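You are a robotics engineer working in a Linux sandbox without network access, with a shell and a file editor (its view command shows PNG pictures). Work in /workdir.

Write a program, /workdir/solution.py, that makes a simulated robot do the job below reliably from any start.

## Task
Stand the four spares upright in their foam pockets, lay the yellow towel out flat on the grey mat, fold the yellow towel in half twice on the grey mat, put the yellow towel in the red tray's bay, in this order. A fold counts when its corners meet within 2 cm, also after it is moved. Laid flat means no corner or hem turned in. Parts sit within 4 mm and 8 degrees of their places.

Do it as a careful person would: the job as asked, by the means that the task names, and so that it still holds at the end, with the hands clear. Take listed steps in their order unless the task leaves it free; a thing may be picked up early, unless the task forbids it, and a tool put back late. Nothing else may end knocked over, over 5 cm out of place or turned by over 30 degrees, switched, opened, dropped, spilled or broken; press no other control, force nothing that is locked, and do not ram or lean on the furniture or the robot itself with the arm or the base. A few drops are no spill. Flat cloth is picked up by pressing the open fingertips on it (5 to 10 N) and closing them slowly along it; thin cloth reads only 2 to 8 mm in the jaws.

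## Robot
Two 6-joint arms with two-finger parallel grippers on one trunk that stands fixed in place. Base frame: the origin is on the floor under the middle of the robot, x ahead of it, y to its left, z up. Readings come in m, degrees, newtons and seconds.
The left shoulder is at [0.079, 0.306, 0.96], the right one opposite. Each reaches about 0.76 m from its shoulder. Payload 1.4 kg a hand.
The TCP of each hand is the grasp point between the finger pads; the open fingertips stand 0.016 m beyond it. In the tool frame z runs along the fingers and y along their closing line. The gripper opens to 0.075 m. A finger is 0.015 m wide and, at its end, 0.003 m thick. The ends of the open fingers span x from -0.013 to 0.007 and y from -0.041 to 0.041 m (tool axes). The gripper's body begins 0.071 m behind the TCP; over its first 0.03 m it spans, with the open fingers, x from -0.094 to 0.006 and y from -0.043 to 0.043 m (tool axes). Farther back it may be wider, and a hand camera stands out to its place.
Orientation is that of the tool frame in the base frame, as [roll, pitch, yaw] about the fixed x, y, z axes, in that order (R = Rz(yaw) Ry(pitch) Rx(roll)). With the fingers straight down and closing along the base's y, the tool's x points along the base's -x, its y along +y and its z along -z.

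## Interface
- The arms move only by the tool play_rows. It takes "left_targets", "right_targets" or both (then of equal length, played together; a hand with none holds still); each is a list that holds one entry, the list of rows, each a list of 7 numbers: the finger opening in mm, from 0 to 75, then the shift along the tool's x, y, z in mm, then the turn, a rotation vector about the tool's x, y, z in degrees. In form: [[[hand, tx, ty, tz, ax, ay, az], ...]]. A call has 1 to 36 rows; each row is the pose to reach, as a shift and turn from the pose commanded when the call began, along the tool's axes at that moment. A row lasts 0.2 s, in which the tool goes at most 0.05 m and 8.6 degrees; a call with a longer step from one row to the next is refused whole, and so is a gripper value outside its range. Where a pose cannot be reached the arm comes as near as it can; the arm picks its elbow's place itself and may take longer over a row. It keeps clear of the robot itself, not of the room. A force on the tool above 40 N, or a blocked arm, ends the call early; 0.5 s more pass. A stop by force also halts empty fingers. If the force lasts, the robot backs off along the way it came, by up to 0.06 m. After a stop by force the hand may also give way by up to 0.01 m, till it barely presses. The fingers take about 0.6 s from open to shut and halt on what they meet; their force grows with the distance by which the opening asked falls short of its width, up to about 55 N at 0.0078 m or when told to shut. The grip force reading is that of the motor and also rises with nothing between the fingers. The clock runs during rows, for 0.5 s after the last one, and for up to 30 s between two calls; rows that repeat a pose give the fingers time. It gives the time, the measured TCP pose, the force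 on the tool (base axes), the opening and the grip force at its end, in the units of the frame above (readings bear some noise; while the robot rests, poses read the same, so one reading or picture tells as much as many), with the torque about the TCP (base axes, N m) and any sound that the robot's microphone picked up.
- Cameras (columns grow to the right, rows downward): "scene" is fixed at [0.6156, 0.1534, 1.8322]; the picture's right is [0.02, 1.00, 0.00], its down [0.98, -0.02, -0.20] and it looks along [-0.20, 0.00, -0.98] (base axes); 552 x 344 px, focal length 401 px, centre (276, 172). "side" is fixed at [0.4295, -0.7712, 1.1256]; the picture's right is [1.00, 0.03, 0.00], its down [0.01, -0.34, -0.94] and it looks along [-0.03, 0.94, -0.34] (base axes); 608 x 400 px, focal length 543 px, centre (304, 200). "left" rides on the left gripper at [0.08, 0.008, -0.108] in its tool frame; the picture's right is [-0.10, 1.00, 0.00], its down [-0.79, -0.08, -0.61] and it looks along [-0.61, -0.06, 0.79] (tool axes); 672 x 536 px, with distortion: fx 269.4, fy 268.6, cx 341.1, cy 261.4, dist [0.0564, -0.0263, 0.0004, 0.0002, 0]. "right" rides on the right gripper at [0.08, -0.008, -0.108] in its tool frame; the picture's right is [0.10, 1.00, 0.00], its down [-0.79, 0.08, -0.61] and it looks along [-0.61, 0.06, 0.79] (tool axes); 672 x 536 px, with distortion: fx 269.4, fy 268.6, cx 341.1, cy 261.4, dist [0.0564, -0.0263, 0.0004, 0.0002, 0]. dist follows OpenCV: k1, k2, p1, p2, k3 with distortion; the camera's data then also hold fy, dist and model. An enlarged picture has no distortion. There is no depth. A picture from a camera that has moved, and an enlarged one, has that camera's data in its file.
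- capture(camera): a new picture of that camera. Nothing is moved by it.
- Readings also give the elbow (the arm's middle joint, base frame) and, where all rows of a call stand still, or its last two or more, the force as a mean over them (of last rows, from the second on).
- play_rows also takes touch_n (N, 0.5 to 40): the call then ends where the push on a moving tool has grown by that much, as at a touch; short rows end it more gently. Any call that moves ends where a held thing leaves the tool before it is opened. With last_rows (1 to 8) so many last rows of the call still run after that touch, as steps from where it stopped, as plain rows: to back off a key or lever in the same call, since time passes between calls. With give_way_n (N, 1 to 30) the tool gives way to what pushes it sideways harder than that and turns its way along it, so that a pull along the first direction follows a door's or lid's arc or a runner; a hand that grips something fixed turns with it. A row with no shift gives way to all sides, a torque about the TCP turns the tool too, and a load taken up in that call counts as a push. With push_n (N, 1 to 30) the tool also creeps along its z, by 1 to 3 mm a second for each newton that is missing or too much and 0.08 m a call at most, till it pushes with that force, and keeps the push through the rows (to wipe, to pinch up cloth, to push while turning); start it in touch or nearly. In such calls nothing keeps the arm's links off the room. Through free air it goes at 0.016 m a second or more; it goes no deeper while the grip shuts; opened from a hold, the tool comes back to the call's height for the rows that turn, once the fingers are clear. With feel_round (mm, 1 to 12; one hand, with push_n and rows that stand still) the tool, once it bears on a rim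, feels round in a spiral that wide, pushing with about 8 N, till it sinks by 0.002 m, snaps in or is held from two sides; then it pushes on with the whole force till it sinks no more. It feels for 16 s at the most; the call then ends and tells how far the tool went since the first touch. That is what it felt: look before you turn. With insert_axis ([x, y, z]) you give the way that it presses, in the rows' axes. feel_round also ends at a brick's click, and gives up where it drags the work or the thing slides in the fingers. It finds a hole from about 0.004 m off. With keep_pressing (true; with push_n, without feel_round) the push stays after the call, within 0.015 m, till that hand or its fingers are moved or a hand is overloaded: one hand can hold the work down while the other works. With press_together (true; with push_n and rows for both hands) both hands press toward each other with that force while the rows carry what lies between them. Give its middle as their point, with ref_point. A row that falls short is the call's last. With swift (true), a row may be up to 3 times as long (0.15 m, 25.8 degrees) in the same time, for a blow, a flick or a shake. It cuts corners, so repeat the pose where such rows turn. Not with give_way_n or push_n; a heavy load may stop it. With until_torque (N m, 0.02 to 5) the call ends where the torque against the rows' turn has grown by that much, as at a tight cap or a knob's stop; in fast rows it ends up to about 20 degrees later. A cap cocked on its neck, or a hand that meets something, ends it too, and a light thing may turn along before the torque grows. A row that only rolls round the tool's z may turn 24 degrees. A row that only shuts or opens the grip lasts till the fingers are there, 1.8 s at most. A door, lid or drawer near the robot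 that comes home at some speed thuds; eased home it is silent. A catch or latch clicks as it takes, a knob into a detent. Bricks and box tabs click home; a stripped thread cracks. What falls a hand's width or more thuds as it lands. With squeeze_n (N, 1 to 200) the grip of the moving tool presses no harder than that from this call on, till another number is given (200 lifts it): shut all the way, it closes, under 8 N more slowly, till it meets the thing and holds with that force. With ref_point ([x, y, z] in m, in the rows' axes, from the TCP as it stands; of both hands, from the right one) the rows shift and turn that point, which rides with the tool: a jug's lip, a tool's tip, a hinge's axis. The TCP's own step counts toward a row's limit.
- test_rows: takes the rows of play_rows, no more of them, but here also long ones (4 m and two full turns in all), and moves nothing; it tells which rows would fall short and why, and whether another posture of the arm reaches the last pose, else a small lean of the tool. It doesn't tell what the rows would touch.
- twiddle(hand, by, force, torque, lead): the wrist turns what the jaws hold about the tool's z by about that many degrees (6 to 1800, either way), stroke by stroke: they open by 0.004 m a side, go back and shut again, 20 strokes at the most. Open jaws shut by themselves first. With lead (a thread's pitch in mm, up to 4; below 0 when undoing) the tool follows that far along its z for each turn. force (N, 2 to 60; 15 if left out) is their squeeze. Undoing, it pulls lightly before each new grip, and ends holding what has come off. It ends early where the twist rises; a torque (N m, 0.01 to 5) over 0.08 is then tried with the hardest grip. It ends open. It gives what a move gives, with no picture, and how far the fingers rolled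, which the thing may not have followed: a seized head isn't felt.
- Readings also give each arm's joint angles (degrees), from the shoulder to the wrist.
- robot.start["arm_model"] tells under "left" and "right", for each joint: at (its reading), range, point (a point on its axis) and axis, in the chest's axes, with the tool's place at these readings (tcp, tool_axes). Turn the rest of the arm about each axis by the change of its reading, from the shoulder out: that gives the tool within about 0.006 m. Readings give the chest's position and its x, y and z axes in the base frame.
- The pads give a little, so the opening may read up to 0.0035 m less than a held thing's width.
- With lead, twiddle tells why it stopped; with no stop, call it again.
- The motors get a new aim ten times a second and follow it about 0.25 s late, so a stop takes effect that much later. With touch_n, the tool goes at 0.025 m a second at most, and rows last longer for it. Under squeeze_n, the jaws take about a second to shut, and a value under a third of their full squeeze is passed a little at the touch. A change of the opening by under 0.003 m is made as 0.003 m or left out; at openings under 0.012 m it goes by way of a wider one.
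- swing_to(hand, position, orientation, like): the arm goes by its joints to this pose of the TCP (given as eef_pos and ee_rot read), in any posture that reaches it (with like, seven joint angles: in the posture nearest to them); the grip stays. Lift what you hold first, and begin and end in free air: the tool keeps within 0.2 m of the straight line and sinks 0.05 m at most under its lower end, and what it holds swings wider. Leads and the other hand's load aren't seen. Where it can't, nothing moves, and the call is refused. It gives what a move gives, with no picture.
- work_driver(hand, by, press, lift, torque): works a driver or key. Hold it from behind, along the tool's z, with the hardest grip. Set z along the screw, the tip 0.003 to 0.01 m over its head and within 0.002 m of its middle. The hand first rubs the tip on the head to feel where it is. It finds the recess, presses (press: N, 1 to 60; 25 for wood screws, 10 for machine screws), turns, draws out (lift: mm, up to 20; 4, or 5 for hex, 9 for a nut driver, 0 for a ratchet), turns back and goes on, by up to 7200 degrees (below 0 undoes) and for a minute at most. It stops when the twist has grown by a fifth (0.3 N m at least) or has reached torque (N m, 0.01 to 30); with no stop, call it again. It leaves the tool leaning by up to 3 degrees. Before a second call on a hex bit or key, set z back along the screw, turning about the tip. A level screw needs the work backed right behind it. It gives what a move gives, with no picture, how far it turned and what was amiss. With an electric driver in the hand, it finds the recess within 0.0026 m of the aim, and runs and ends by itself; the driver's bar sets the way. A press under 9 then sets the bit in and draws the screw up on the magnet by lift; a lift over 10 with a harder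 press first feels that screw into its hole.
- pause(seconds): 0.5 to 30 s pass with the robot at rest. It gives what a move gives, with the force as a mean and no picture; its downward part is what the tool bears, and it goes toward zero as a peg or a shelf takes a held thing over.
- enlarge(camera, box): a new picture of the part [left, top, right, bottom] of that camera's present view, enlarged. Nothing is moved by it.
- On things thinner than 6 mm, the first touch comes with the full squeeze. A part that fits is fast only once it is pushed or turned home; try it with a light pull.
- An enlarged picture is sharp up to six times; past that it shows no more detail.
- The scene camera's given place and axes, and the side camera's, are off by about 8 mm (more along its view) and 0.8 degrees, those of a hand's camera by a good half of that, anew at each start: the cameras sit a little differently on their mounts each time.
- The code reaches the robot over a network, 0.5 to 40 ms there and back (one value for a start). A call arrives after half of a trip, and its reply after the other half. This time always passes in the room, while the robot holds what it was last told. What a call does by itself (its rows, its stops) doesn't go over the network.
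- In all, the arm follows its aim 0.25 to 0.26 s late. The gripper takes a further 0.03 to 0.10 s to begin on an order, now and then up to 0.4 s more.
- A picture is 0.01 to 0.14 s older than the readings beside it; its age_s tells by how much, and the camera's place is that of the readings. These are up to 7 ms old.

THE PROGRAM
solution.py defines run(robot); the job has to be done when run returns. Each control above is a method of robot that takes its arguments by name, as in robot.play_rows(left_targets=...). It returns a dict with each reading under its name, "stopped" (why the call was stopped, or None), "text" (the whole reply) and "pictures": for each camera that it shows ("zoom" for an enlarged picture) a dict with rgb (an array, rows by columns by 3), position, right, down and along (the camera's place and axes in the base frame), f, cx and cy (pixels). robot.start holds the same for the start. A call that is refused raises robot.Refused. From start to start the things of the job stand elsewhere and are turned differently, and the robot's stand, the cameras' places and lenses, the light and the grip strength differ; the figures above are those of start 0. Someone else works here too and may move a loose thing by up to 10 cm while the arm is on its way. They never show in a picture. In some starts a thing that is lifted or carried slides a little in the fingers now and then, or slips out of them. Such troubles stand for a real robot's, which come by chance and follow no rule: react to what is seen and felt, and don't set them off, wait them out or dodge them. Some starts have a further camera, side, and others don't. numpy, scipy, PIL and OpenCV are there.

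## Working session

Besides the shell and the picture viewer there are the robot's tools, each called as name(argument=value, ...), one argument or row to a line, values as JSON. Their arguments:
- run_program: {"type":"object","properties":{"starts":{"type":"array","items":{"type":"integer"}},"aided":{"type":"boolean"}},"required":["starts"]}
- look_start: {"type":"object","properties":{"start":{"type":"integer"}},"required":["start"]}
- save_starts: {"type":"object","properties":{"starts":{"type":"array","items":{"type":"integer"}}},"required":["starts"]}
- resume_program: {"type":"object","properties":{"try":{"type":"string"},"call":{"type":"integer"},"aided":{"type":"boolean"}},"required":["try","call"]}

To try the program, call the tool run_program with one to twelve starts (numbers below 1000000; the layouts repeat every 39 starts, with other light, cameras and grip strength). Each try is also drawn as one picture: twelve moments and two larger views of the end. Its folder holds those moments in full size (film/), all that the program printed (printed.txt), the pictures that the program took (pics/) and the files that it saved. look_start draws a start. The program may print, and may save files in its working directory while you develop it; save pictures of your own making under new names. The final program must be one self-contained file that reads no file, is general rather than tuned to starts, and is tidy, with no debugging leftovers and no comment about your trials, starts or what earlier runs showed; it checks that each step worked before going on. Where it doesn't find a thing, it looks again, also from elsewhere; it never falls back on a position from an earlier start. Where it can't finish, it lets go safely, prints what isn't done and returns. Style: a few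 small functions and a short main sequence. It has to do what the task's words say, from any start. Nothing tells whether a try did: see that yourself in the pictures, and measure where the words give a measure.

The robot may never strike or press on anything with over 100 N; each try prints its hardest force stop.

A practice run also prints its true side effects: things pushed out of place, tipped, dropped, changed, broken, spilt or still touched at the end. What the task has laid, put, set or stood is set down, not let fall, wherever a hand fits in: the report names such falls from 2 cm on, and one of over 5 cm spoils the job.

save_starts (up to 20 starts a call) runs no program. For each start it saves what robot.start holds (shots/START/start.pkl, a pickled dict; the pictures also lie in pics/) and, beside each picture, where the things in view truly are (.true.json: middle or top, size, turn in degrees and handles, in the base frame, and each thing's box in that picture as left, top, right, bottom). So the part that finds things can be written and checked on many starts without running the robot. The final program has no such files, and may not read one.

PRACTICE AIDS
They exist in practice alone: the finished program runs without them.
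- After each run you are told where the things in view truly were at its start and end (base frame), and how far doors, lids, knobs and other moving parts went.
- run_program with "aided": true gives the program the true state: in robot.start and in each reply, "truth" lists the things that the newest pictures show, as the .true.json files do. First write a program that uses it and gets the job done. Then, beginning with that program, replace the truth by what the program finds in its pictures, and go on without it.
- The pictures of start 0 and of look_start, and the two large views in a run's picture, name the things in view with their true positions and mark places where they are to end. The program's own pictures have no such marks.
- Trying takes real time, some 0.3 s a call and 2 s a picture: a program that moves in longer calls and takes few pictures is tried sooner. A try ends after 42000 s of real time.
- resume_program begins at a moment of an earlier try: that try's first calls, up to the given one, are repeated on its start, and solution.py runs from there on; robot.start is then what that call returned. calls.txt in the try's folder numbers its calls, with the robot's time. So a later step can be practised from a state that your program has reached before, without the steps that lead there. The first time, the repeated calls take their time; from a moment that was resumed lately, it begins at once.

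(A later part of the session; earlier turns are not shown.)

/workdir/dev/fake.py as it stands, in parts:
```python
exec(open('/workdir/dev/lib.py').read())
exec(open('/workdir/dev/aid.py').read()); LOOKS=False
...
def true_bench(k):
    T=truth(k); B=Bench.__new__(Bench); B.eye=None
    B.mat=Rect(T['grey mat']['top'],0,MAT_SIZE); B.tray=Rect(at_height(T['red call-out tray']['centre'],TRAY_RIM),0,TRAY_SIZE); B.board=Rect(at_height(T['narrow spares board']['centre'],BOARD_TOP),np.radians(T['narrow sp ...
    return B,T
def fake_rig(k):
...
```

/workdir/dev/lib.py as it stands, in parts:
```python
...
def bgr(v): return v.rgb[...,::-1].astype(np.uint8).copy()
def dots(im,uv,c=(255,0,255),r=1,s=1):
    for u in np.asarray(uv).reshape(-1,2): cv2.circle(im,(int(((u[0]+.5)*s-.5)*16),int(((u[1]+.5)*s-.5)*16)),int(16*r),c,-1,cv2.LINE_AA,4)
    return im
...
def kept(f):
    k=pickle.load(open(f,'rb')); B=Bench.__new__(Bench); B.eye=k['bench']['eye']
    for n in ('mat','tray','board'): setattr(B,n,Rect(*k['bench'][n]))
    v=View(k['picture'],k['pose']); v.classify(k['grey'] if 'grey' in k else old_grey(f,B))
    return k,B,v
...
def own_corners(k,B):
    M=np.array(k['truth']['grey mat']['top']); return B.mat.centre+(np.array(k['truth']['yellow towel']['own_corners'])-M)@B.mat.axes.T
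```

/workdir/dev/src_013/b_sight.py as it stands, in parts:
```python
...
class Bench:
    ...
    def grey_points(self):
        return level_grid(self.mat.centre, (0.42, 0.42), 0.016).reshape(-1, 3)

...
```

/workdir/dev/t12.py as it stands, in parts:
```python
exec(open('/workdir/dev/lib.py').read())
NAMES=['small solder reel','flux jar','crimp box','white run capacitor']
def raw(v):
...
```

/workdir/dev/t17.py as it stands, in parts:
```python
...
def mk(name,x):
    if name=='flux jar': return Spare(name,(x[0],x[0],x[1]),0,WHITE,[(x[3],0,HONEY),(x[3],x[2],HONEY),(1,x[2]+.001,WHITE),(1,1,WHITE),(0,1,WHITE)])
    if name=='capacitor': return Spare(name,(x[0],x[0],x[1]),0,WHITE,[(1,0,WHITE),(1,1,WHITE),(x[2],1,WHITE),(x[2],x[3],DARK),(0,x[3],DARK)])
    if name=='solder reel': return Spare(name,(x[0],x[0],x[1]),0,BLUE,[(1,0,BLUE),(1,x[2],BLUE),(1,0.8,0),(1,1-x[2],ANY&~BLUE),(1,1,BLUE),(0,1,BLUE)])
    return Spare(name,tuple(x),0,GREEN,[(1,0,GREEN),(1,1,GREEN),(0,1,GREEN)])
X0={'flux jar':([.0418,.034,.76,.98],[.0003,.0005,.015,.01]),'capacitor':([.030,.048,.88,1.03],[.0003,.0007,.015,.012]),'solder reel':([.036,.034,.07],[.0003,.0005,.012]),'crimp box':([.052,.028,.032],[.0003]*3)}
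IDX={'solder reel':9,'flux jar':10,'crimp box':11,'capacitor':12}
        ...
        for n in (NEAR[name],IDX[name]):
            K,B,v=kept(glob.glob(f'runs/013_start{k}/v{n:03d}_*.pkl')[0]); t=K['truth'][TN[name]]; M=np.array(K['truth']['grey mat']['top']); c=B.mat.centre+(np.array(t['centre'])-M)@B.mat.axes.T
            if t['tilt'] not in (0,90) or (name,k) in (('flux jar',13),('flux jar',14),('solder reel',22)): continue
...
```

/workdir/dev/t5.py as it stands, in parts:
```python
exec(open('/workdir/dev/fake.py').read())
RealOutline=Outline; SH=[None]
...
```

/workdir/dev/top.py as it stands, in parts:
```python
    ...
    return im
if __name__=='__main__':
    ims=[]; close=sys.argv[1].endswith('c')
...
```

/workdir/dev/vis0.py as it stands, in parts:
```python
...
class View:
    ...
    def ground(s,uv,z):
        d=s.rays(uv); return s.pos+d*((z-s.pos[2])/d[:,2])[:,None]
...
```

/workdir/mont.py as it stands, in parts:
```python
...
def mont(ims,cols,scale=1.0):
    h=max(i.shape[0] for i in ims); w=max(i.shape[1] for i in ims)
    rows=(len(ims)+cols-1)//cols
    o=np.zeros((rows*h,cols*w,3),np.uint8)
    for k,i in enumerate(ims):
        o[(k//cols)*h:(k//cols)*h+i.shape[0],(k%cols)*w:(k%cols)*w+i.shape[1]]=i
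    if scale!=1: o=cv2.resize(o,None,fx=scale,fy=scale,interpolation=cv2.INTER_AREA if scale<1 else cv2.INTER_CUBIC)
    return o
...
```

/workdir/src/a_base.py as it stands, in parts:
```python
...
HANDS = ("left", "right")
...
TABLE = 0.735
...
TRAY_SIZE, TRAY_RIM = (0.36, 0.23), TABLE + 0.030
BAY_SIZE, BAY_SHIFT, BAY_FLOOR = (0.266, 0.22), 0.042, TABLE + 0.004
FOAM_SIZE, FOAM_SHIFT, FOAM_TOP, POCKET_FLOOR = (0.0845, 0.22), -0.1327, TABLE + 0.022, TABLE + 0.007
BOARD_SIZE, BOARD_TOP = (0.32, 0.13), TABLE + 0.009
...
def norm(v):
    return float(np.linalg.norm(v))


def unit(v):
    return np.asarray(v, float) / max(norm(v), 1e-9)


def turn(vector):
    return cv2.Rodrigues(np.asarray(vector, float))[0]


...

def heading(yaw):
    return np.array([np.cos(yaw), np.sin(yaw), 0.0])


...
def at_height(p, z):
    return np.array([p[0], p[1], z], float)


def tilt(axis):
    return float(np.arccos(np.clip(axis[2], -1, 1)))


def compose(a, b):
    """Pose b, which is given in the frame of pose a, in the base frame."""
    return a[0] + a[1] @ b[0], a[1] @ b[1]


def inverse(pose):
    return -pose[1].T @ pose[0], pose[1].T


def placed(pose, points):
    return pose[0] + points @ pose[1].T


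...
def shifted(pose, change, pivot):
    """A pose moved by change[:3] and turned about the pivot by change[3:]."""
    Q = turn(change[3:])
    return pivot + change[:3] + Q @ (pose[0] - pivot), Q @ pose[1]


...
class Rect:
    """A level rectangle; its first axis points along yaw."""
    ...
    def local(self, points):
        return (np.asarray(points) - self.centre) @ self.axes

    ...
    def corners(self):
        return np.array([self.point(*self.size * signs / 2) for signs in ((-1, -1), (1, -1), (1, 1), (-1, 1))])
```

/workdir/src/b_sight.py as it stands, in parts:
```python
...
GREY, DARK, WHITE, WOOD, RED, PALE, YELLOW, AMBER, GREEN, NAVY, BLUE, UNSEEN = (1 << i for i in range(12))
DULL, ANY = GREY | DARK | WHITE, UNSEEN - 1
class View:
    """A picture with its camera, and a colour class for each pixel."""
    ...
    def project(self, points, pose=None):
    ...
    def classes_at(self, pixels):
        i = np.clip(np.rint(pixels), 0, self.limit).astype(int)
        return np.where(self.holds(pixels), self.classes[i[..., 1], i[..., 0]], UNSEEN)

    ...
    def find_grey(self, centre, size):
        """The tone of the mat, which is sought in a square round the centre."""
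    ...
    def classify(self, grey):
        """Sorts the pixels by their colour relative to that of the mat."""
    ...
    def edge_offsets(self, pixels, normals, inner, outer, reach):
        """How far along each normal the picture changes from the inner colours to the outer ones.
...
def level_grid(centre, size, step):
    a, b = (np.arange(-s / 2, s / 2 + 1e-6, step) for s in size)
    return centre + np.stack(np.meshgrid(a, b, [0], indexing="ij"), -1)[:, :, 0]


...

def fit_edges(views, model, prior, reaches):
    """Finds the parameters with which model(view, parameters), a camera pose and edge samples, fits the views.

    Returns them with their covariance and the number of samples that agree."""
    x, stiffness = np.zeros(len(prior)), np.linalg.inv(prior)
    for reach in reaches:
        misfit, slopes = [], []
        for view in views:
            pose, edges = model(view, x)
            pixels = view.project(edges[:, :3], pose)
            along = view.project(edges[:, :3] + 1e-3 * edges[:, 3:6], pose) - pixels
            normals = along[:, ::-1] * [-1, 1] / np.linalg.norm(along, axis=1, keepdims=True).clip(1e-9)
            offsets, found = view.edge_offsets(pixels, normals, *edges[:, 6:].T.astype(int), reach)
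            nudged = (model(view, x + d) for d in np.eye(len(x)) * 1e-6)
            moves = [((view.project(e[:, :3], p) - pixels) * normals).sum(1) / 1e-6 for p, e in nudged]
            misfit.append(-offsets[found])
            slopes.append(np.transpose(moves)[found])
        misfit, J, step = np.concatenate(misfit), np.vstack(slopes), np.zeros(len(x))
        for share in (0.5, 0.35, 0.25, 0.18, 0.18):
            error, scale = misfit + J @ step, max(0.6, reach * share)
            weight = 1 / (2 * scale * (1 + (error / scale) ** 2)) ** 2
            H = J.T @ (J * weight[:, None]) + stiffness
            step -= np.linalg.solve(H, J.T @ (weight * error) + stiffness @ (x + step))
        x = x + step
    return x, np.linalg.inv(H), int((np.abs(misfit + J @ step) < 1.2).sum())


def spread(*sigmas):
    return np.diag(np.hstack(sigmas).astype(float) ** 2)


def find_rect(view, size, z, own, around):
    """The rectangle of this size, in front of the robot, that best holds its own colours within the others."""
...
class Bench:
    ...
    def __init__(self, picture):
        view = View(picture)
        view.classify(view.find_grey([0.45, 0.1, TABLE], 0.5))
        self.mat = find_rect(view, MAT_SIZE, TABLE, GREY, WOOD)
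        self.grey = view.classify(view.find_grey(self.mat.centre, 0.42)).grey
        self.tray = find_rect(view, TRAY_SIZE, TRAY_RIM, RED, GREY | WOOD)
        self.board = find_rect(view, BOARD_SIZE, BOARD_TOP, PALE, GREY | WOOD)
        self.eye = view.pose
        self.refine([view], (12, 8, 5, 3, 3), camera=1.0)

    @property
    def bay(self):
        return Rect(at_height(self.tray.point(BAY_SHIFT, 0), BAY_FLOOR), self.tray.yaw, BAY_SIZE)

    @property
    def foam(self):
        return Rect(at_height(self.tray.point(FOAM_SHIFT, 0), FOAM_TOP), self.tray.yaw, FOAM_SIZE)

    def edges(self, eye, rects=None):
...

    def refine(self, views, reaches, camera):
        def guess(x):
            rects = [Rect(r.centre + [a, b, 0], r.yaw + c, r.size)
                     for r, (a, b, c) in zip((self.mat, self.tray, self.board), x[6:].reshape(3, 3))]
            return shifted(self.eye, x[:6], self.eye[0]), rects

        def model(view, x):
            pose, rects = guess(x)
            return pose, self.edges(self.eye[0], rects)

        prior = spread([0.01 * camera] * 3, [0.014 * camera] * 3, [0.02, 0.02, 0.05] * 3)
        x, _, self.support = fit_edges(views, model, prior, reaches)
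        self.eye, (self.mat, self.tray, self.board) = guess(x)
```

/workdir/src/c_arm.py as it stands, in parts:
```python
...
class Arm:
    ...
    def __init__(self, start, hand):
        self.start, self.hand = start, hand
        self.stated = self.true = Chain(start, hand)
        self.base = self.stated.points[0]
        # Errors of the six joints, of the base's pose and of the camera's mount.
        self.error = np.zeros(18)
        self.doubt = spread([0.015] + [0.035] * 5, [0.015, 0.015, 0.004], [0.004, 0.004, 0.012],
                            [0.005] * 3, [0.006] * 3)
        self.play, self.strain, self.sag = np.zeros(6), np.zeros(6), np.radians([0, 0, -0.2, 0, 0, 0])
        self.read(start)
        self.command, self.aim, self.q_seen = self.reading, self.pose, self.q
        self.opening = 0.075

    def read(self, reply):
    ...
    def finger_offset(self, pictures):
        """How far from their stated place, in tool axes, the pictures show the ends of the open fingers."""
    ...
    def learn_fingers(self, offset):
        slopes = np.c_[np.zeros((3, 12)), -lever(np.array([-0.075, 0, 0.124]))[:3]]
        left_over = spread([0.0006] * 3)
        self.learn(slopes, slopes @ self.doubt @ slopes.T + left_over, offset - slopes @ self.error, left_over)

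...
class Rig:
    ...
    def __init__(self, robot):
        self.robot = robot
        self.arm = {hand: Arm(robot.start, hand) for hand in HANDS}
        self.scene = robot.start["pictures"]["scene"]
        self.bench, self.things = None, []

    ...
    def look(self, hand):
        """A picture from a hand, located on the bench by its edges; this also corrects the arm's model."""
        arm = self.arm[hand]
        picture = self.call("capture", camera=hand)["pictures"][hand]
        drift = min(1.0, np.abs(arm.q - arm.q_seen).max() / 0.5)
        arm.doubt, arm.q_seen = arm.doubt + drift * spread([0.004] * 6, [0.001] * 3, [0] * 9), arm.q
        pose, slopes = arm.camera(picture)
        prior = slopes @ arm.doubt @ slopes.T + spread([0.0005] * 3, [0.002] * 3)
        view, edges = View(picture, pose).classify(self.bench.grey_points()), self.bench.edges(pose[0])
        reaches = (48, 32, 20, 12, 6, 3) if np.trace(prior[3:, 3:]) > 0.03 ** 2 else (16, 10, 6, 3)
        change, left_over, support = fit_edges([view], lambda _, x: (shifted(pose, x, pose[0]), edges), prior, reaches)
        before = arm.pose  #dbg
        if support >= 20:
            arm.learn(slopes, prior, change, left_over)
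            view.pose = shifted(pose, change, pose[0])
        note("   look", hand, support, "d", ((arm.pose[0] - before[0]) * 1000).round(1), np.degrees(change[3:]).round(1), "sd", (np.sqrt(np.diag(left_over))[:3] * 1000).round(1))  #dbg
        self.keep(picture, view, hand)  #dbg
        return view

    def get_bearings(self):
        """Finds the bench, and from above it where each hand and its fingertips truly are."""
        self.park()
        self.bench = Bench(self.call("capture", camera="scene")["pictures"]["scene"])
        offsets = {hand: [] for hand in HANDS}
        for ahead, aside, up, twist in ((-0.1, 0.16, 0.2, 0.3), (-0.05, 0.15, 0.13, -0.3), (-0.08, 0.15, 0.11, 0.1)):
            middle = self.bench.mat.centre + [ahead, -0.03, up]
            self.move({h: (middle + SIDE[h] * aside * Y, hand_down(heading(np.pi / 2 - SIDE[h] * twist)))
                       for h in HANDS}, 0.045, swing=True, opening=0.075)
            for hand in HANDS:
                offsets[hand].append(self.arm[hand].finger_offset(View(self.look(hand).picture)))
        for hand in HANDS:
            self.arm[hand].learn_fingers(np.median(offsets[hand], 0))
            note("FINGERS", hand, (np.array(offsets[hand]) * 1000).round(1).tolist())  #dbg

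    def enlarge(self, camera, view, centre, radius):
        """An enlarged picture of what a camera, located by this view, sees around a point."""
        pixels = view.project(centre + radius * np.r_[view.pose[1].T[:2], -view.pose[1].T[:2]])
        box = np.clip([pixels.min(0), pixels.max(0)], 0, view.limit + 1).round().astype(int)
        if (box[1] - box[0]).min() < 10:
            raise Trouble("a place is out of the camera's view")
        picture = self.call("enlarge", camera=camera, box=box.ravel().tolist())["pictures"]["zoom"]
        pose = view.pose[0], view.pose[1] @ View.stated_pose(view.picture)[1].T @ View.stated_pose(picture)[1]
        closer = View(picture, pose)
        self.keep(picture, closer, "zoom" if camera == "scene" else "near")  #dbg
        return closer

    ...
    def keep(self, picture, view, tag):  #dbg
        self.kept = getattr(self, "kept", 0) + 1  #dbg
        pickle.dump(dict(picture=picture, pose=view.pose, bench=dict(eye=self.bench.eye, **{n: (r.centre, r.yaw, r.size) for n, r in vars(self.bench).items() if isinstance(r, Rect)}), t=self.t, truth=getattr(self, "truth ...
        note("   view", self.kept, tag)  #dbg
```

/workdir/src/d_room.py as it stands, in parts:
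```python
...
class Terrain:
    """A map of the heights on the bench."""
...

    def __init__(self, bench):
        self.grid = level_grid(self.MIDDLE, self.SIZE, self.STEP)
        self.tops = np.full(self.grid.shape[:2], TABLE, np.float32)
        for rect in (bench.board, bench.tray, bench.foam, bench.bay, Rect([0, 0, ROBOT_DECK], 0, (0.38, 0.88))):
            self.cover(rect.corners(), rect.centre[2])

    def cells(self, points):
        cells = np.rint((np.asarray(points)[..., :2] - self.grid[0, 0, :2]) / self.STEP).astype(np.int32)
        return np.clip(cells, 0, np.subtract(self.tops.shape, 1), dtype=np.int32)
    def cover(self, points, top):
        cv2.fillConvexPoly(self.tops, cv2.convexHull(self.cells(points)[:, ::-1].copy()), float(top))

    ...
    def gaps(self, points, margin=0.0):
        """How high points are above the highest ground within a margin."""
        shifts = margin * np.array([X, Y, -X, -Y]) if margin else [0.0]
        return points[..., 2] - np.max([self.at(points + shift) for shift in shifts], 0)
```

```bash
cd /workdir; python3 - <<'E'
import re
def sub(f,a,b,n=1):
    s=open(f).read(); assert s.count(a)>=1,(f,a); open(f,'w').write(s.replace(a,b) if n==0 else s.replace(a,b,n))
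# ---- sight
sub('src/b_sight.py',"int((np.abs(misfit + J @ step) < 1.2).sum())","int((np.abs(misfit + J @ step) < 0.4 * reach).sum())")
sub('src/b_sight.py','''        self.refine([view], (12, 8, 5, 3, 3), camera=1.0)

    @property
    def bay(self):
        return Rect(at_height(self.tray.point(BAY_SHIFT, 0), BAY_FLOOR), self.tray.yaw, BAY_SIZE)

    @property
    def foam(self):
        return Rect(at_height(self.tray.point(FOAM_SHIFT, 0), FOAM_TOP), self.tray.yaw, FOAM_SIZE)
''','''        self.refine(view, camera=1.0)

    def follow(self, view):
        """Finds the tray and the board anew if a scene view no longer shows them where they were."""
        inside = [view.classes_at(view.project(placed((r.centre, r.axes), level_grid(np.zeros(3), r.size, 0.01))))
                  for r in (self.tray, self.board)]
        if np.mean(inside[0] & (WOOD | GREY) > 0) > 0.1 or np.mean(inside[1] & (WOOD | GREY) > 0) > 0.15:
            note("MOVED", [np.mean(i & (WOOD | GREY) > 0) for i in inside])  #dbg
            self.find_loose(view)
            self.refine(view, camera=0.01)

    def find_loose(self, view):
        self.tray = find_rect(view, TRAY_SIZE, TRAY_RIM, RED, GREY | WOOD)
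        self.board = find_rect(view, BOARD_SIZE, BOARD_TOP, PALE, GREY | WOOD)

    @property
    def bay(self):
        return Rect(at_height(self.foam.point(BAY_SHIFT - FOAM_SHIFT, 0), BAY_FLOOR), self.foam.yaw, BAY_SIZE)
''')
sub('src/b_sight.py','''        self.tray = find_rect(view, TRAY_SIZE, TRAY_RIM, RED, GREY | WOOD)
        self.board = find_rect(view, BOARD_SIZE, BOARD_TOP, PALE, GREY | WOOD)
        self.eye = view.pose
''','''        self.eye = view.pose
        self.find_loose(view)
''')
sub('src/b_sight.py',"def refine(self, views, reaches, camera):","def refine(self, view, camera):")
sub('src/b_sight.py','''        def model(view, x):
            pose, rects = guess(x)
            return pose, self.edges(self.eye[0], rects)
''','''        def model(x):
            pose, rects = guess(x)
            return pose, self.edges(self.eye[0], rects)
''')
sub('src/b_sight.py','''        x, _, self.support = fit_edges(views, model, prior, reaches)
        self.eye, (self.mat, self.tray, self.board) = guess(x)''','''        x, _, self.support = fit_edges(view, model, prior, (12, 8, 5, 3, 3))
        self.eye, (self.mat, self.tray, self.board) = guess(x)
        self.foam = Rect(at_height(self.tray.point(FOAM_SHIFT, 0), FOAM_TOP), self.tray.yaw, FOAM_SIZE)''')
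s=open('src/b_sight.py').read()
a=s.index('def fit_edges'); b=s.index('        for share in (0.5')
s=s[:a]+'''def fit_edges(view, model, prior, reaches):
    """Finds the parameters with which model(parameters), a camera pose and edge samples, fits the view.

    Returns them with their covariance and the number of samples that agree."""
    x, stiffness = np.zeros(len(prior)), np.linalg.inv(prior)
    for reach in reaches:
        pose, edges = model(x)
        pixels = view.project(edges[:, :3], pose)
        along = view.project(edges[:, :3] + 1e-3 * edges[:, 3:6], pose) - pixels
        normals = along[:, ::-1] * [-1, 1] / np.linalg.norm(along, axis=1, keepdims=True).clip(1e-9)
        offsets, found = view.edge_offsets(pixels, normals, *edges[:, 6:].T.astype(int), reach)
        nudged = (model(x + d) for d in np.eye(len(x)) * 1e-6)
        moves = [((view.project(e[:, :3], p) - pixels) * normals).sum(1) / 1e-6 for p, e in nudged]
        misfit, J, step = -offsets[found], np.transpose(moves)[found], np.zeros(len(x))
'''+s[b:]
open('src/b_sight.py','w').write(s)
# ---- arm
f='src/c_arm.py'
sub(f,"        self.opening = 0.075\n","        self.opening, self.grey = 0.075, None\n")
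sub(f,"self.bench, self.things = None, []","self.bench, self.terrain, self.spares = None, None, make_spares()")
sub(f,"        view, edges = View(picture, pose).classify(self.bench.grey_points()), self.bench.edges(pose[0])\n",
"""        view, edges = View(picture, pose), self.bench.edges(pose[0])
        arm.grey = view.classify(view.find_grey(self.bench.mat.centre, 0.42) if arm.grey is None else arm.grey).grey
""")
sub(f,"fit_edges([view], lambda _, x:","fit_edges(view, lambda x:")
sub(f,"offsets = {hand: [] for hand in HANDS}","pictures = {hand: [] for hand in HANDS}")
sub(f,"offsets[hand].append(self.arm[hand].finger_offset(View(self.look(hand).picture)))","pictures[hand].append(self.look(hand).picture)")
sub(f,'''        for hand in HANDS:
            self.arm[hand].learn_fingers(np.median(offsets[hand], 0))
            note("FINGERS", hand, (np.array(offsets[hand]) * 1000).round(1).tolist())  #dbg
''','''        for hand, arm in self.arm.items():
            arm.learn_fingers(arm.finger_offset(pictures[hand]))
            note("FINGERS", hand, (arm.finger_offset(pictures[hand]) * 1000).round(1))  #dbg
''')
sub(f,"closer = View(picture, pose)\n","closer = View(picture, pose).classify(self.bench.grey if camera == \"scene\" else view.grey)\n")
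sub(f,".classify(self.bench.grey_points())\n","\n")
sub(f,"pickle.dump(dict(picture=picture, pose=view.pose,","pickle.dump(dict(picture=picture, pose=view.pose, grey=view.grey, spares={s.name: s.pose for s in self.spares},")
sub('dev/lib.py',"    v=View(k['picture']","    B.foam=Rect(*k['bench']['foam']) if 'foam' in k['bench'] else Rect(at_height(B.tray.point(FOAM_SHIFT,0),FOAM_TOP),B.tray.yaw,FOAM_SIZE)\n    v=View(k['picture']")
sub('dev/fake.py',"    return B,T","    B.foam=Rect(at_height(B.tray.point(FOAM_SHIFT,0),FOAM_TOP),0,FOAM_SIZE)\n    return B,T")
E
cat > src/e_spare_sight.py <<'E'


# ---------------------------------------------------------------- finding the spares

POCKET_PLAY = 0.00175
HONEY = YELLOW | AMBER


def section(size):
    """32 points anticlockwise round a circle or, if the size's sides differ, a rectangle."""
    ring = np.array([heading(k * np.pi / 16) for k in range(32)])
    return ring / (1 if size[0] == size[1] else np.abs(ring).max(1, keepdims=True)) * [size[0], size[1], 0] / 2


def edge_rows(starts, ends, inner, outer):
    along = ends - starts
    return np.c_[starts + along / 2, along / np.linalg.norm(along, axis=1, keepdims=True), inner, outer]


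def moved_edges(edges, pose):
    return np.c_[placed(pose, edges[:, :3]), edges[:, 3:6] @ pose[1].T, edges[:, 6:]]


def fit_pose(view, edges, pose, prior, reaches):
    """The pose near this one at which edge samples, given in its frame, fit the view; and the share that agrees.

    The reaches tell how far, in metres, each round of the fit looks for the edges."""
    pixels = np.int32(np.multiply(reaches, view.focal[0] / norm(view.pose[0] - pose[0])) + 2)
    change, _, support = fit_edges(view, lambda x: (view.pose, moved_edges(edges, shifted(pose, x, pose[0]))),
                                   prior, pixels)
    return shifted(pose, change, pose[0]), support / len(edges)


def fit_foam(view, spares, pose, prior):
    """The foam's pose as the rims of its pockets show it, where no spare hides them."""
    for spare in spares:
        if spare.pose:
            hidden = cv2.convexHull(np.int32(view.project(placed(spare.pose, 1.04 * spare.hull))))
            cv2.fillConvexPoly(view.classes, hidden, UNSEEN)
    rims = np.vstack([edge_rows(s.rim, np.roll(s.rim, -1, 0), [DULL] * 32, [DULL] * 32) for s in spares])
    return fit_pose(view, rims, pose, prior, np.sqrt(prior[0, 0]) * np.array([1.6, 1, 0.5, 0.25, 0.15]))


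class Spare:
    """A spare: its shape as a mesh of coloured faces, the place of its pocket, and where it was last seen.

    Its surfaces run from the middle of its foot to that of its top, each to a share of its width and height."""

    def __init__(self, name, size, pocket, mark, surfaces, squeeze, crest=0.0, reversible=False):
        self.name, self.size, self.pocket, self.mark = name, np.array(size), pocket, mark
        self.squeeze, self.reversible, self.round, self.pose = squeeze, reversible, size[0] == size[1], None
        profile, colours = [np.zeros(2)], []
        for width, height, colour in surfaces:
            count = int(norm((profile[-1] - (width, height)) * [size[1] / 2, size[2]]) / 0.005) + 1
            profile += list(np.linspace(profile[-1], (width, height), count + 1)[1:])
            colours += [[colour] * 32] * count
        mesh = np.array([section(size) * width + (height - 0.5) * size[2] * Z for width, height in profile])
        self.quads = np.array([mesh[:-1], np.roll(mesh[:-1], -1, 1), np.roll(mesh[1:], -1, 1), mesh[1:]])
        self.middles = self.quads.mean(0)
        self.normals = np.cross(self.quads[2] - self.quads[0], self.quads[3] - self.quads[1]) / 2
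        self.sure = np.array(colours)
        self.maybe = np.select([self.sure == 0, self.sure == HONEY], [ANY, HONEY | WOOD], self.sure)
        self.hull = np.vstack([section(size)[::2] + up * Z for up in np.linspace(-0.5, 0.5, 4) * size[2]])
        self.hull = np.vstack([self.hull, (size[2] / 2 + crest) * Z])
        self.rim = section(self.size + POCKET_PLAY) + pocket * Y

    def seat(self, foam):
        """The spare's pose in its pocket, from the pose of the foam's top."""
        return compose(foam, (np.array([0, self.pocket, POCKET_FLOOR - FOAM_TOP + self.size[2] / 2]), np.eye(3)))

    def is_seated(self, foam):
        if self.pose is None:
            return False
        off, R = compose(inverse(self.seat((foam.centre, foam.axes))), self.pose)
        return norm(off[:2]) < 0.004 and off[2] < 0.007 and tilt(R[:, 2]) < 0.12 and (self.round or abs(R[0, 1]) < 0.12)

    def match(self, view, centres, turns):
        """For each pose, the area of the faces that show in their colours less that of those that don't."""
        middles, normals = (v.reshape(-1, 3)[::3] for v in (self.middles, self.normals))
        sure, maybe = self.sure.ravel()[::3], self.maybe.ravel()[::3]
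        sight = (view.pose[0] - centres)[:, None] @ turns - middles
        area = ((sight * normals).sum(2) / np.linalg.norm(sight, axis=2)).clip(0)
        classes = view.classes_at(view.project(centres[:, None] + middles @ turns.transpose(0, 2, 1)))
        return (area * (1 * (classes & sure > 0) - (classes & (maybe | UNSEEN) == 0))).sum(1), area @ (sure > 0)

    def likeness(self, view, pose):
        gain, area = self.match(view, pose[0][None], pose[1][None])
        return gain[0] / area[0]

    def search(self, view, seed, ground):
        """The pose, resting on the ground near the seed, that best matches the view's colours."""
        random = np.random.default_rng(0)
        leans = random.choice([0, 0.33, np.pi / 2, np.pi], 800, p=[0.25, 0.25, 0.42, 0.08])
        spins, azimuths = random.integers(0, 4, 800) * np.pi / 2, random.uniform(0, 2 * np.pi, 800)
        turns = Rotation.from_euler("zxz", np.c_[spins, leans, azimuths]).as_matrix()
        centres = seed + random.normal(0, 0.007, (800, 3))
        for scatter in (1.0, 0.8, 0.5, 0.35, 0.2, 0):
            centres[:, 2] -= ground.gaps(centres[:, None] + self.hull @ turns.transpose(0, 2, 1)).min(1)
            fits = self.match(view, centres, turns)[0] * (1 + 0.02 * turns[:, 2, 2])
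            best = np.tile(np.argsort(-fits)[:20], 14)
            nudges = random.normal(0, scatter, (280, 6)) * (np.arange(280) >= 20)[:, None]
            centres = centres[best] + 0.003 * nudges[:, :3]
            turns = Rotation.from_rotvec(0.15 * nudges[:, 3:]).as_matrix() @ turns[best]
            turns[-40:] *= [1, -1, -1]
        return centres[0], turns[0]

    def edges(self, eye):
        """Samples of the outline, the borders between colours and the top's rim, for an eye in the spare's frame."""
        facing, rows = ((eye - self.middles) * self.normals).sum(2) > 0, []
        top = self.normals[..., 2] > 0.9 * np.linalg.norm(self.normals, axis=2)
        for k, shift in enumerate(((1, 0), (0, -1), (-1, 0), (0, 1))):
            starts, ends = self.quads[k], self.quads[(k + 1) % 4]
            open_to, sure, maybe, rim = (np.roll(v, shift, (0, 1)) for v in (facing, self.sure, self.maybe, top))
            border = (sure > 0) & (sure & self.sure == 0) | rim & ~top & (k == 2)
            shown = facing & (self.sure > 0) & (starts != ends).any(2) & (~open_to | border)
            outer = np.where(open_to, maybe, ANY & ~self.sure)
            rows.append(edge_rows(starts[shown], ends[shown], self.maybe[shown], outer[shown]))
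        return np.vstack(rows)

    def fit(self, view, pose, wobble):
        """The pose near this one at which the spare's edges fit a close view, and a score for it."""
        for reaches in ((0.004, 0.002), (0.001, 0.0006, 0.0006)):
            edges, prior = self.edges(placed(inverse(pose), view.pose[0])), spread(0.003, 0.003, 0.002, wobble)
            pose, support = fit_pose(view, edges, pose, prior, reaches)
        return pose, support + self.likeness(view, pose)

    def levelled(self, R):
        """The nearest orientation in which the spare rests on a level top."""
        face = R[2] * (np.abs(R[2]) == np.abs(R[2]).max())
        if self.round and not face[2]:
            face = at_height(R[2], 0)
        return aligned(R @ face, Z) @ R

    def find(self, view, ground, near, top):
        """Looks for the spare near a point, expecting its top in that direction; tells whether it is there."""
        centre, found = self.search(view, near, ground)
        guesses = []
        for R in (found @ turn(X * angle) for angle in np.arange(0, 6, np.pi if self.round else np.pi / 2)):
            if R[:, 2] @ top > 0 or not self.reversible:
                level = self.levelled(R)
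                drop = ground.gaps(placed((centre, level), self.hull * [0.8, 0.8, 1])).min()
                guesses += [((centre, R), 0.1, 0.0), ((centre - drop * Z, level), 0.015, 0.05)]
        fits = [(*self.fit(view, pose, [wobble, wobble, 0.1]), bonus) for pose, wobble, bonus in guesses]
        pose, score, _ = max(fits, key=lambda fit: fit[1] + fit[2] + 0.05 * fit[0][1][:, 2] @ top)
        note("   find", self.name, pose[0], round(np.degrees(tilt(pose[1][:, 2]))), [(round(np.degrees(tilt(f[0][1][:, 2]))), round(float(f[1]), 2)) for f in fits])  #dbg
        self.pose = pose if score > 1.1 else None
        return self.pose is not None

    def sightings(self, view, ground, others):
        """Places on the table, away from the others, where a wide view may show the spare."""
        grid = level_grid([ground.near + 0.3, 0.1, TABLE + 0.03], (0.6, 1.2), 0.003)
        mask = (view.classes_at(view.project(grid)) & self.mark > 0).astype(np.float32)
        peaks = cv2.GaussianBlur(mask, (0, 0), 3.5) - 1.5 * cv2.GaussianBlur(mask, (0, 0), 12)
        for _ in range(4):
            for point in others:
                peaks[np.linalg.norm((grid - point)[..., :2], axis=2) < 0.028] = -1
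            others = [grid.reshape(-1, 3)[peaks.argmax()]]
            pose = self.search(view, others[0], ground)
            if self.likeness(view, pose) > 0.3:
                yield pose[0]


def make_spares():
    box = [(1, 0, GREEN), (1, 1, GREEN), (0.9, 1, GREEN), (0, 1, GREEN | DULL | PALE)]
    jar = [(0.98, 0, HONEY), (0.98, 0.71, HONEY), (1, 0.711, 0), (1, 1, WHITE), (0.8, 1, WHITE), (0, 1, DULL)]
    reel = [(1, 0, BLUE), (1, 0.06, BLUE), (1, 0.8, 0), (1, 0.94, ANY & ~BLUE), (1, 1, BLUE), (0, 1, BLUE)]
    capacitor = [(1, 0, WHITE), (1, 1, WHITE), (0.895, 1, WHITE), (0, 1, DARK)]
    return [Spare("crimp box", (0.052, 0.028, 0.032), -0.028, GREEN, box, 20),
            Spare("flux jar", (0.042, 0.042, 0.0335), 0.030, HONEY | WHITE, jar, 30),
            Spare("solder reel", (0.036, 0.036, 0.034), 0.084, BLUE, reel, 30, reversible=True),
            Spare("capacitor", (0.030, 0.030, 0.050), -0.082, WHITE, capacitor, 30, crest=0.006)]
E
python3 - <<'E'
def sub(f,a,b,n=1):
    s=open(f).read(); assert s.count(a)>=1,(f,a); open(f,'w').write(s.replace(a,b,n))
sub('/workdir/src/a_base.py','def heading(yaw):','''def aligned(a, b):
    """The least turn that brings direction a to direction b."""
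    return turn(unit(np.cross(a, b)) * np.arctan2(norm(np.cross(a, b)), a @ b))


def heading(yaw):''')
sub('/workdir/src/e_spare_sight.py','0.030, HONEY | WHITE, jar','0.030, WHITE, jar')
sub('/workdir/src/d_room.py','''    def __init__(self, bench):
        self.grid = level_grid(self.MIDDLE, self.SIZE, self.STEP)
''','''    def __init__(self, bench, spares):
        self.grid, self.near = level_grid(self.MIDDLE, self.SIZE, self.STEP), bench.mat.corners()[:, 0].min() - 0.01
''')
sub('/workdir/src/d_room.py','''            self.cover(rect.corners(), rect.centre[2])
''','''            self.cover(rect.corners(), rect.centre[2])
        for spare in spares:
            self.cover(bench.foam.point(0, spare.pocket) + section(spare.size + 0.005) @ bench.foam.axes.T, POCKET_FLOOR)
''')
E
cat > dev/t16.py <<'E'
exec(open('/workdir/dev/lib.py').read())
TN={'crimp box':'crimp box','flux jar':'flux jar','solder reel':'small solder reel','capacitor':'white run capacitor'}
NEAR={'solder reel':14,'flux jar':18,'crimp box':22,'capacitor':24}; IDX={'solder reel':9,'flux jar':10,'crimp box':11,'capacitor':12}
ims=[]; NOTES=[]
def note(*a): NOTES.append(a[-1])
def draw(v,s,pose,half=0.045,size=300):
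    u=v.project(pose[0]); sc=size/2/(half*v.focal[0]/norm(v.pose[0]-pose[0])); M=np.float32([[sc,0,size/2-sc*u[0]],[0,sc,size/2-sc*u[1]]])
    im=cv2.warpAffine(gain(bgr(v)),M,(size,size),flags=cv2.INTER_CUBIC); e=moved_edges(s.edges(placed(inverse(pose),v.pose[0])),pose)
    dots(im,v.project(placed(pose,s.hull[-1:]))@M[:,:2].T+M[:,2],(0,0,255),3)
    return dots(im,v.project(e[:,:3])@M[:,:2].T+M[:,2],(255,0,255),1)
if __name__=='__main__':
  for k in map(int,sys.argv[1:]):
    G=lambda n:kept(glob.glob(f'runs/013_start{k}/v{n:03d}_*.pkl')[0])
    K,B,v=G(7); S=make_spares(); ground=Terrain(B,S); others=[]; M=np.array(K['truth']['grey mat']['top'])
    for s in S:
        t=K['truth'][TN[s.name]]; c=B.mat.centre+(np.array(t['centre'])-M)@B.mat.axes.T
        t0=time.time(); seeds=list(s.sightings(v,ground,others)); d=[round(norm(p-c)*1000) for p in seeds]
        near=seeds[int(np.argmin(d))]; top=Z+unit(at_height(near-B.board.point(np.clip(B.board.local(near)[0],-.095,.095),0),0))
        ok=s.find(G(IDX[s.name])[2],ground,near,top)
        if not ok: print(k,s.name,'NOT FOUND',NOTES[-1]); continue
        others.append(s.pose[0]); mid=lambda p:p[0]+p[1][:,2]*(0.003 if s.name=='capacitor' else 0)
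        line=f"{k} {s.name[:6]:6s} T{t['tilt']:2d} {d} scene {((mid(s.pose)-c)*1000).round(1)} {np.degrees(tilt(s.pose[1][:,2])):.0f} {max(b for a,b in NOTES[-1])}"
        K2,B2,w=G(NEAR[s.name]); t0=time.time(); ok=s.find(w,ground,s.pose[0],s.pose[1][:,2]); dt=time.time()-t0
        if not ok: print(line,'NEAR NOT FOUND',NOTES[-1]); continue
        print(line,f"| near {((mid(s.pose)-c)*1000).round(1)} {np.degrees(tilt(s.pose[1][:,2])):.1f} {dt:.2f}s",str(sorted(NOTES[-1],key=lambda a:-a[1])[:4]).replace(' ',''))
        ims.append(draw(w,s,s.pose,size=200))
  cv2.imwrite('v/a.png',mont(ims,8))
E
python3 dev/t16.py 6 9 3 13 21 22 16 19 2 7 14 17
```

```text
6 crimp  T 0 [4, 4, 4, 3] scene [-0.6 -0.2 -0.2] 1 1.91 | near [-1.7 -1.   1.5] 179.2 0.11s [(179,1.77),(90,1.31),(0,1.19),(31,1.03)]
6 flux j T 0 [2, 281, 57, 135] scene [-0.5  0.3 -0.5] 1 1.8 | near [ 0.  -0.3  2.2] 0.8 0.10s [(1,1.65),(1,1.61),(180,-0.7),(177,-0.73)]
6 solder T 0 [2, 3] scene [-0.6  0.2 -0.4] 1 1.77 | near [ 0.2 -0.1  0.4] 0.3 0.09s [(0,1.71),(22,1.34)]
6 capaci T 0 [5, 284, 374, 291] scene [ 0.1 -0.3  0. ] 0 1.91 | near [-1.1 -1.2  3.6] 0.2 0.11s [(0,1.74),(0,1.74),(180,1.16),(179,1.15)]
9 crimp  T 0 [6, 6] scene [-0.4  0.2 -1.2] 1 1.94 | near [-1.7 -0.1  0.1] 0.5 0.11s [(0,2.0),(179,1.78),(90,1.37),(25,1.19)]
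9 flux j T 0 [4, 163, 236, 77] scene [-0.7 -0.3 -0.1] 1 1.59 | near [-0.9 -0.9  0.4] 0.8 0.10s [(1,1.72),(1,1.71),(180,-0.85),(174,-0.9)]
9 solder T 0 [5, 257, 316, 388] scene [-1.3  0.  -0.4] 1 1.69 | near [-0.6 -1.4 -1.3] 0.4 0.08s [(0,1.71),(0,1.71)]
9 capaci T 0 [198, 227, 3, 196] scene [-0.4 -0.1 -0. ] 0 1.96 | near [-2.2 -0.6  2.7] 0.3 0.10s [(0,1.8),(0,1.8),(179,0.89),(180,0.59)]
3 crimp  T 0 [3, 6, 11] scene [-0.3 -0.5 -0.4] 0 1.98 | near [ 0.4 -1.1  0.2] 0.2 0.11s [(0,2.0),(180,1.84),(90,1.38),(23,1.28)]
3 flux j T 0 [1, 91, 266, 440] scene [-0.6 -0.6 -0.3] 0 1.71 | near [-0.5 -1.1  0.6] 0.3 0.10s [(0,1.83),(0,1.83),(179,-0.57),(180,-0.65)]
3 solder T 0 [1, 191, 199] scene [-1.2  0.5 -0.6] 1 1.75 | near [ 0.6  0.5 -0.7] 0.4 0.08s [(0,1.71),(1,1.68)]
3 capaci T90 [8, 226, 460, 331] scene [-0.3  6.6  5.4] 78 1.69 | near [-2.3  4.8  2.1] 90.0 0.10s [(90,1.97),(90,1.97),(90,1.93),(90,1.93)]
13 crimp box NOT FOUND [(49, 0.93), (90, 0.97), (43, 1.1), (0, 1.07), (132, 1.05), (90, 0.59), (135, 1.07), (180, 0.94)]
13 flux j T 0 [196, 7, 410, 411] scene [-0.3  0.5 -0.7] 0 1.61 | near [ 1.   7.2 -1.3] 0.4 0.09s [(0,1.69),(0,1.63),(180,-0.87),(177,-0.89)]
13 solder T 0 [4] scene [-0.   0.1 -0.2] 1 1.61 | near [ 0.2 -0.4 -0.1] 0.3 0.08s [(0,1.8),(1,1.75)]
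13 capaci T90 [3, 249, 256, 225] scene [-0.5  0.8 -3.2] 90 1.87 | near [-1.8  1.4  1.4] 90.0 0.10s [(90,1.94),(90,1.93),(92,1.86),(88,1.85)]
21 crimp box NOT FOUND [(51, 0.9), (90, 0.36), (46, 0.28), (0, 0.7), (130, 0.27), (90, 0.36), (134, 0.33), (180, 0.19)]
21 flux j T 0 [1, 190, 124, 155] scene [-0.2 -0.  -0.5] 0 1.89 | near [-0.7  1.3  0.7] 0.5 0.09s [(0,1.8),(1,1.79),(180,-0.77),(174,-0.86)]
21 solder T 0 [3] scene [-0.8  0.1 -0.4] 1 1.64 | near [-0.5 -0.2 -0.7] 0.3 0.08s [(0,1.78),(0,1.78)]
21 capaci T90 [5, 278, 257, 4] scene [-0.5  1.8 -2.7] 90 1.89 | near [ 1.9  0.6 -1.8] 90.6 0.10s [(91,1.71),(91,1.66),(89,1.2),(89,1.15)]
22 crimp box NOT FOUND [(43, 1.01), (0, 1.04), (132, 0.83), (90, 0.49), (138, 0.83), (180, 0.65), (49, 0.49), (90, 0.53)]
22 flux j T17 [1, 339, 329, 331] scene [ 0.  -0.8  0.3] 16 1.73 | near [-0.1  0.4 -0.2] 16.5 0.09s [(16,1.79),(0,0.84),(168,-0.5),(180,-0.6)]
22 solder reel NOT FOUND [(79, 1.02), (90, 0.68)]
22 capacitor NOT FOUND [(89, 0.34), (90, 0.25), (92, 0.02), (90, -0.01)]
16 crimp  T 0 [10, 7, 11, 14] scene [0.7 1.8 0.2] 1 1.95 | near [1.2 6.6 2.4] 0.6 0.10s [(90,1.22),(1,1.19),(90,1.15),(39,1.03)]
16 flux j T17 [2, 227, 128, 171] scene [0.8 3.2 0.4] 16 1.92 | near [1.9 1.2 2.6] 16.8 0.10s [(17,1.85),(0,1.08),(180,-0.58),(164,-0.63)]
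16 solder T 0 [3, 171] scene [ 1.5  1.6 -0.5] 1 1.7 | near [0.6 1.7 1.6] 0.6 0.08s [(1,1.64),(21,1.2)]
16 capaci T 0 [3, 311, 306, 309] scene [1.7 0.3 0.3] 1 1.9 | near [ 0.9 -0.3  4.4] 0.3 0.10s [(0,1.75),(0,1.75),(180,1.0),(179,1.0)]
19 crimp box NOT FOUND [(45, 1.0), (0, 1.0), (131, 0.68), (90, 0.62), (136, 0.78), (180, 0.55), (50, 0.91), (90, 0.51)]
19 flux j T16 [1, 233, 190, 213] scene [-1.1  0.5 -0.4] 16 1.87 | near [-9.1 12.5  1.5] 14.5 0.09s [(14,1.83),(0,0.84),(180,-0.3),(163,-0.59)]
19 solder T 0 [3, 236, 310, 4] scene [-0.4  0.6 -0.5] 0 1.75 | near [-0.8 -0.9 -0.7] 0.2 0.07s [(0,1.76),(0,1.75)]
19 capaci T 0 [3, 274, 296, 284] scene [-0.3  0.5 -0.3] 0 1.94 | near [-2.1 -0.   4.6] 0.2 0.09s [(0,1.87),(0,1.84),(180,0.98),(180,0.96)]
2 crimp  T 0 [15, 7] scene [ 0.2  1.2 -0.9] 0 1.98 | near [-2.4  0.3  1.3] 0.3 0.09s [(0,2.0),(180,1.88),(90,1.32),(27,1.24)]
2 flux j T17 [2, 70, 151, 151] scene [ 0.2  1.1 -0.6] 16 1.91 | near [-6.3 12.7  1.7] 15.1 0.09s [(15,1.87),(0,1.15),(180,-0.39),(166,-0.56)]
2 solder T 0 [4] scene [-0.2  1.5 -0.9] 0 1.75 | near [-0.1  0.6 -0.6] 0.3 0.07s [(0,1.71),(22,1.31)]
2 capaci T 0 [173, 3, 187, 172] scene [ 0.5  1.  -0.3] 0 1.95 | near [-2.   0.5  4.7] 0.2 0.09s [(0,1.83),(0,1.82),(180,1.0),(180,0.95)]
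7 crimp  T 0 [15, 4] scene [ 0.4  0.8 -0.9] 1 1.98 | near [-6.1 -9.4 13.6] 37.7 0.09s [(38,1.27),(142,0.83),(0,0.77),(116,0.71)]
7 flux j T 0 [1, 167, 127, 147] scene [ 0.2 -0.3 -0.1] 1 1.79 | near [-1.7  0.1  0.3] 0.4 0.08s [(0,1.77),(0,1.75),(180,-0.77),(178,-0.85)]
7 solder T 0 [3, 2] scene [ 0.8  0.6 -0.5] 1 1.7 | near [ 2.1 -0.3  0.1] 0.2 0.08s [(0,1.53),(0,1.52)]
7 capaci T90 [3, 212, 184, 203] scene [ 0.8  2.2 -2.6] 90 1.96 | near [1.6 1.4 0.2] 90.4 0.09s [(90,1.81),(90,1.78),(89,1.32),(89,1.3)]
14 crimp  T16 [21, 4, 24] scene [ 0.1  1.4 -0.8] 16 1.86 | near [-1.2  0.7  0.3] 15.3 0.09s [(15,2.0),(164,1.85),(0,1.3),(92,1.24)]
14 flux j T 0 [1, 246, 98, 63] scene [ 0.4  1.4 -1. ] 0 1.82 | near [-0.7  1.8  2.9] 1.2 0.08s [(1,1.68),(1,1.68),(180,-0.65),(176,-0.72)]
14 solder T 0 [5, 282, 270, 272] scene [-0.2  1.6 -0.4] 0 1.12 | near [-1.   0.9 -0.6] 0.2 0.08s [(0,1.75),(0,1.72)]
14 capaci T 0 [2, 236, 240, 237] scene [0.2 0.3 0.3] 0 1.89 | near [-1.8 -0.5  3.4] 0.1 0.10s [(0,1.88),(0,1.87),(179,0.96),(180,0.94)]
17 crimp box NOT FOUND [(44, 0.64), (0, 0.9), (128, -0.0), (90, 0.35), (137, 0.12), (180, 0.6), (52, 0.39), (90, 0.06)]
17 flux j T20 [2, 185, 224] scene [-0.5 -0.6 -0.5] 20 1.81 | near [-2.6  0.1  1.4] 19.8 0.10s [(20,1.78),(0,1.12),(159,-0.72),(180,-0.79)]
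17 solder T 0 [2] scene [-0.6 -0.8 -0.5] 1 1.57 | near [-0.4 -1.8 -1.3] 0.1 0.09s [(0,1.68),(0,1.67)]
17 capaci T 0 [133, 112, 2, 122] scene [-1.1 -0.4  0.5] 0 1.9 | near [-5.2  0.1  5.3] 0.0 0.09s [(0,1.9),(0,1.9),(180,0.91),(180,0.85)]
```

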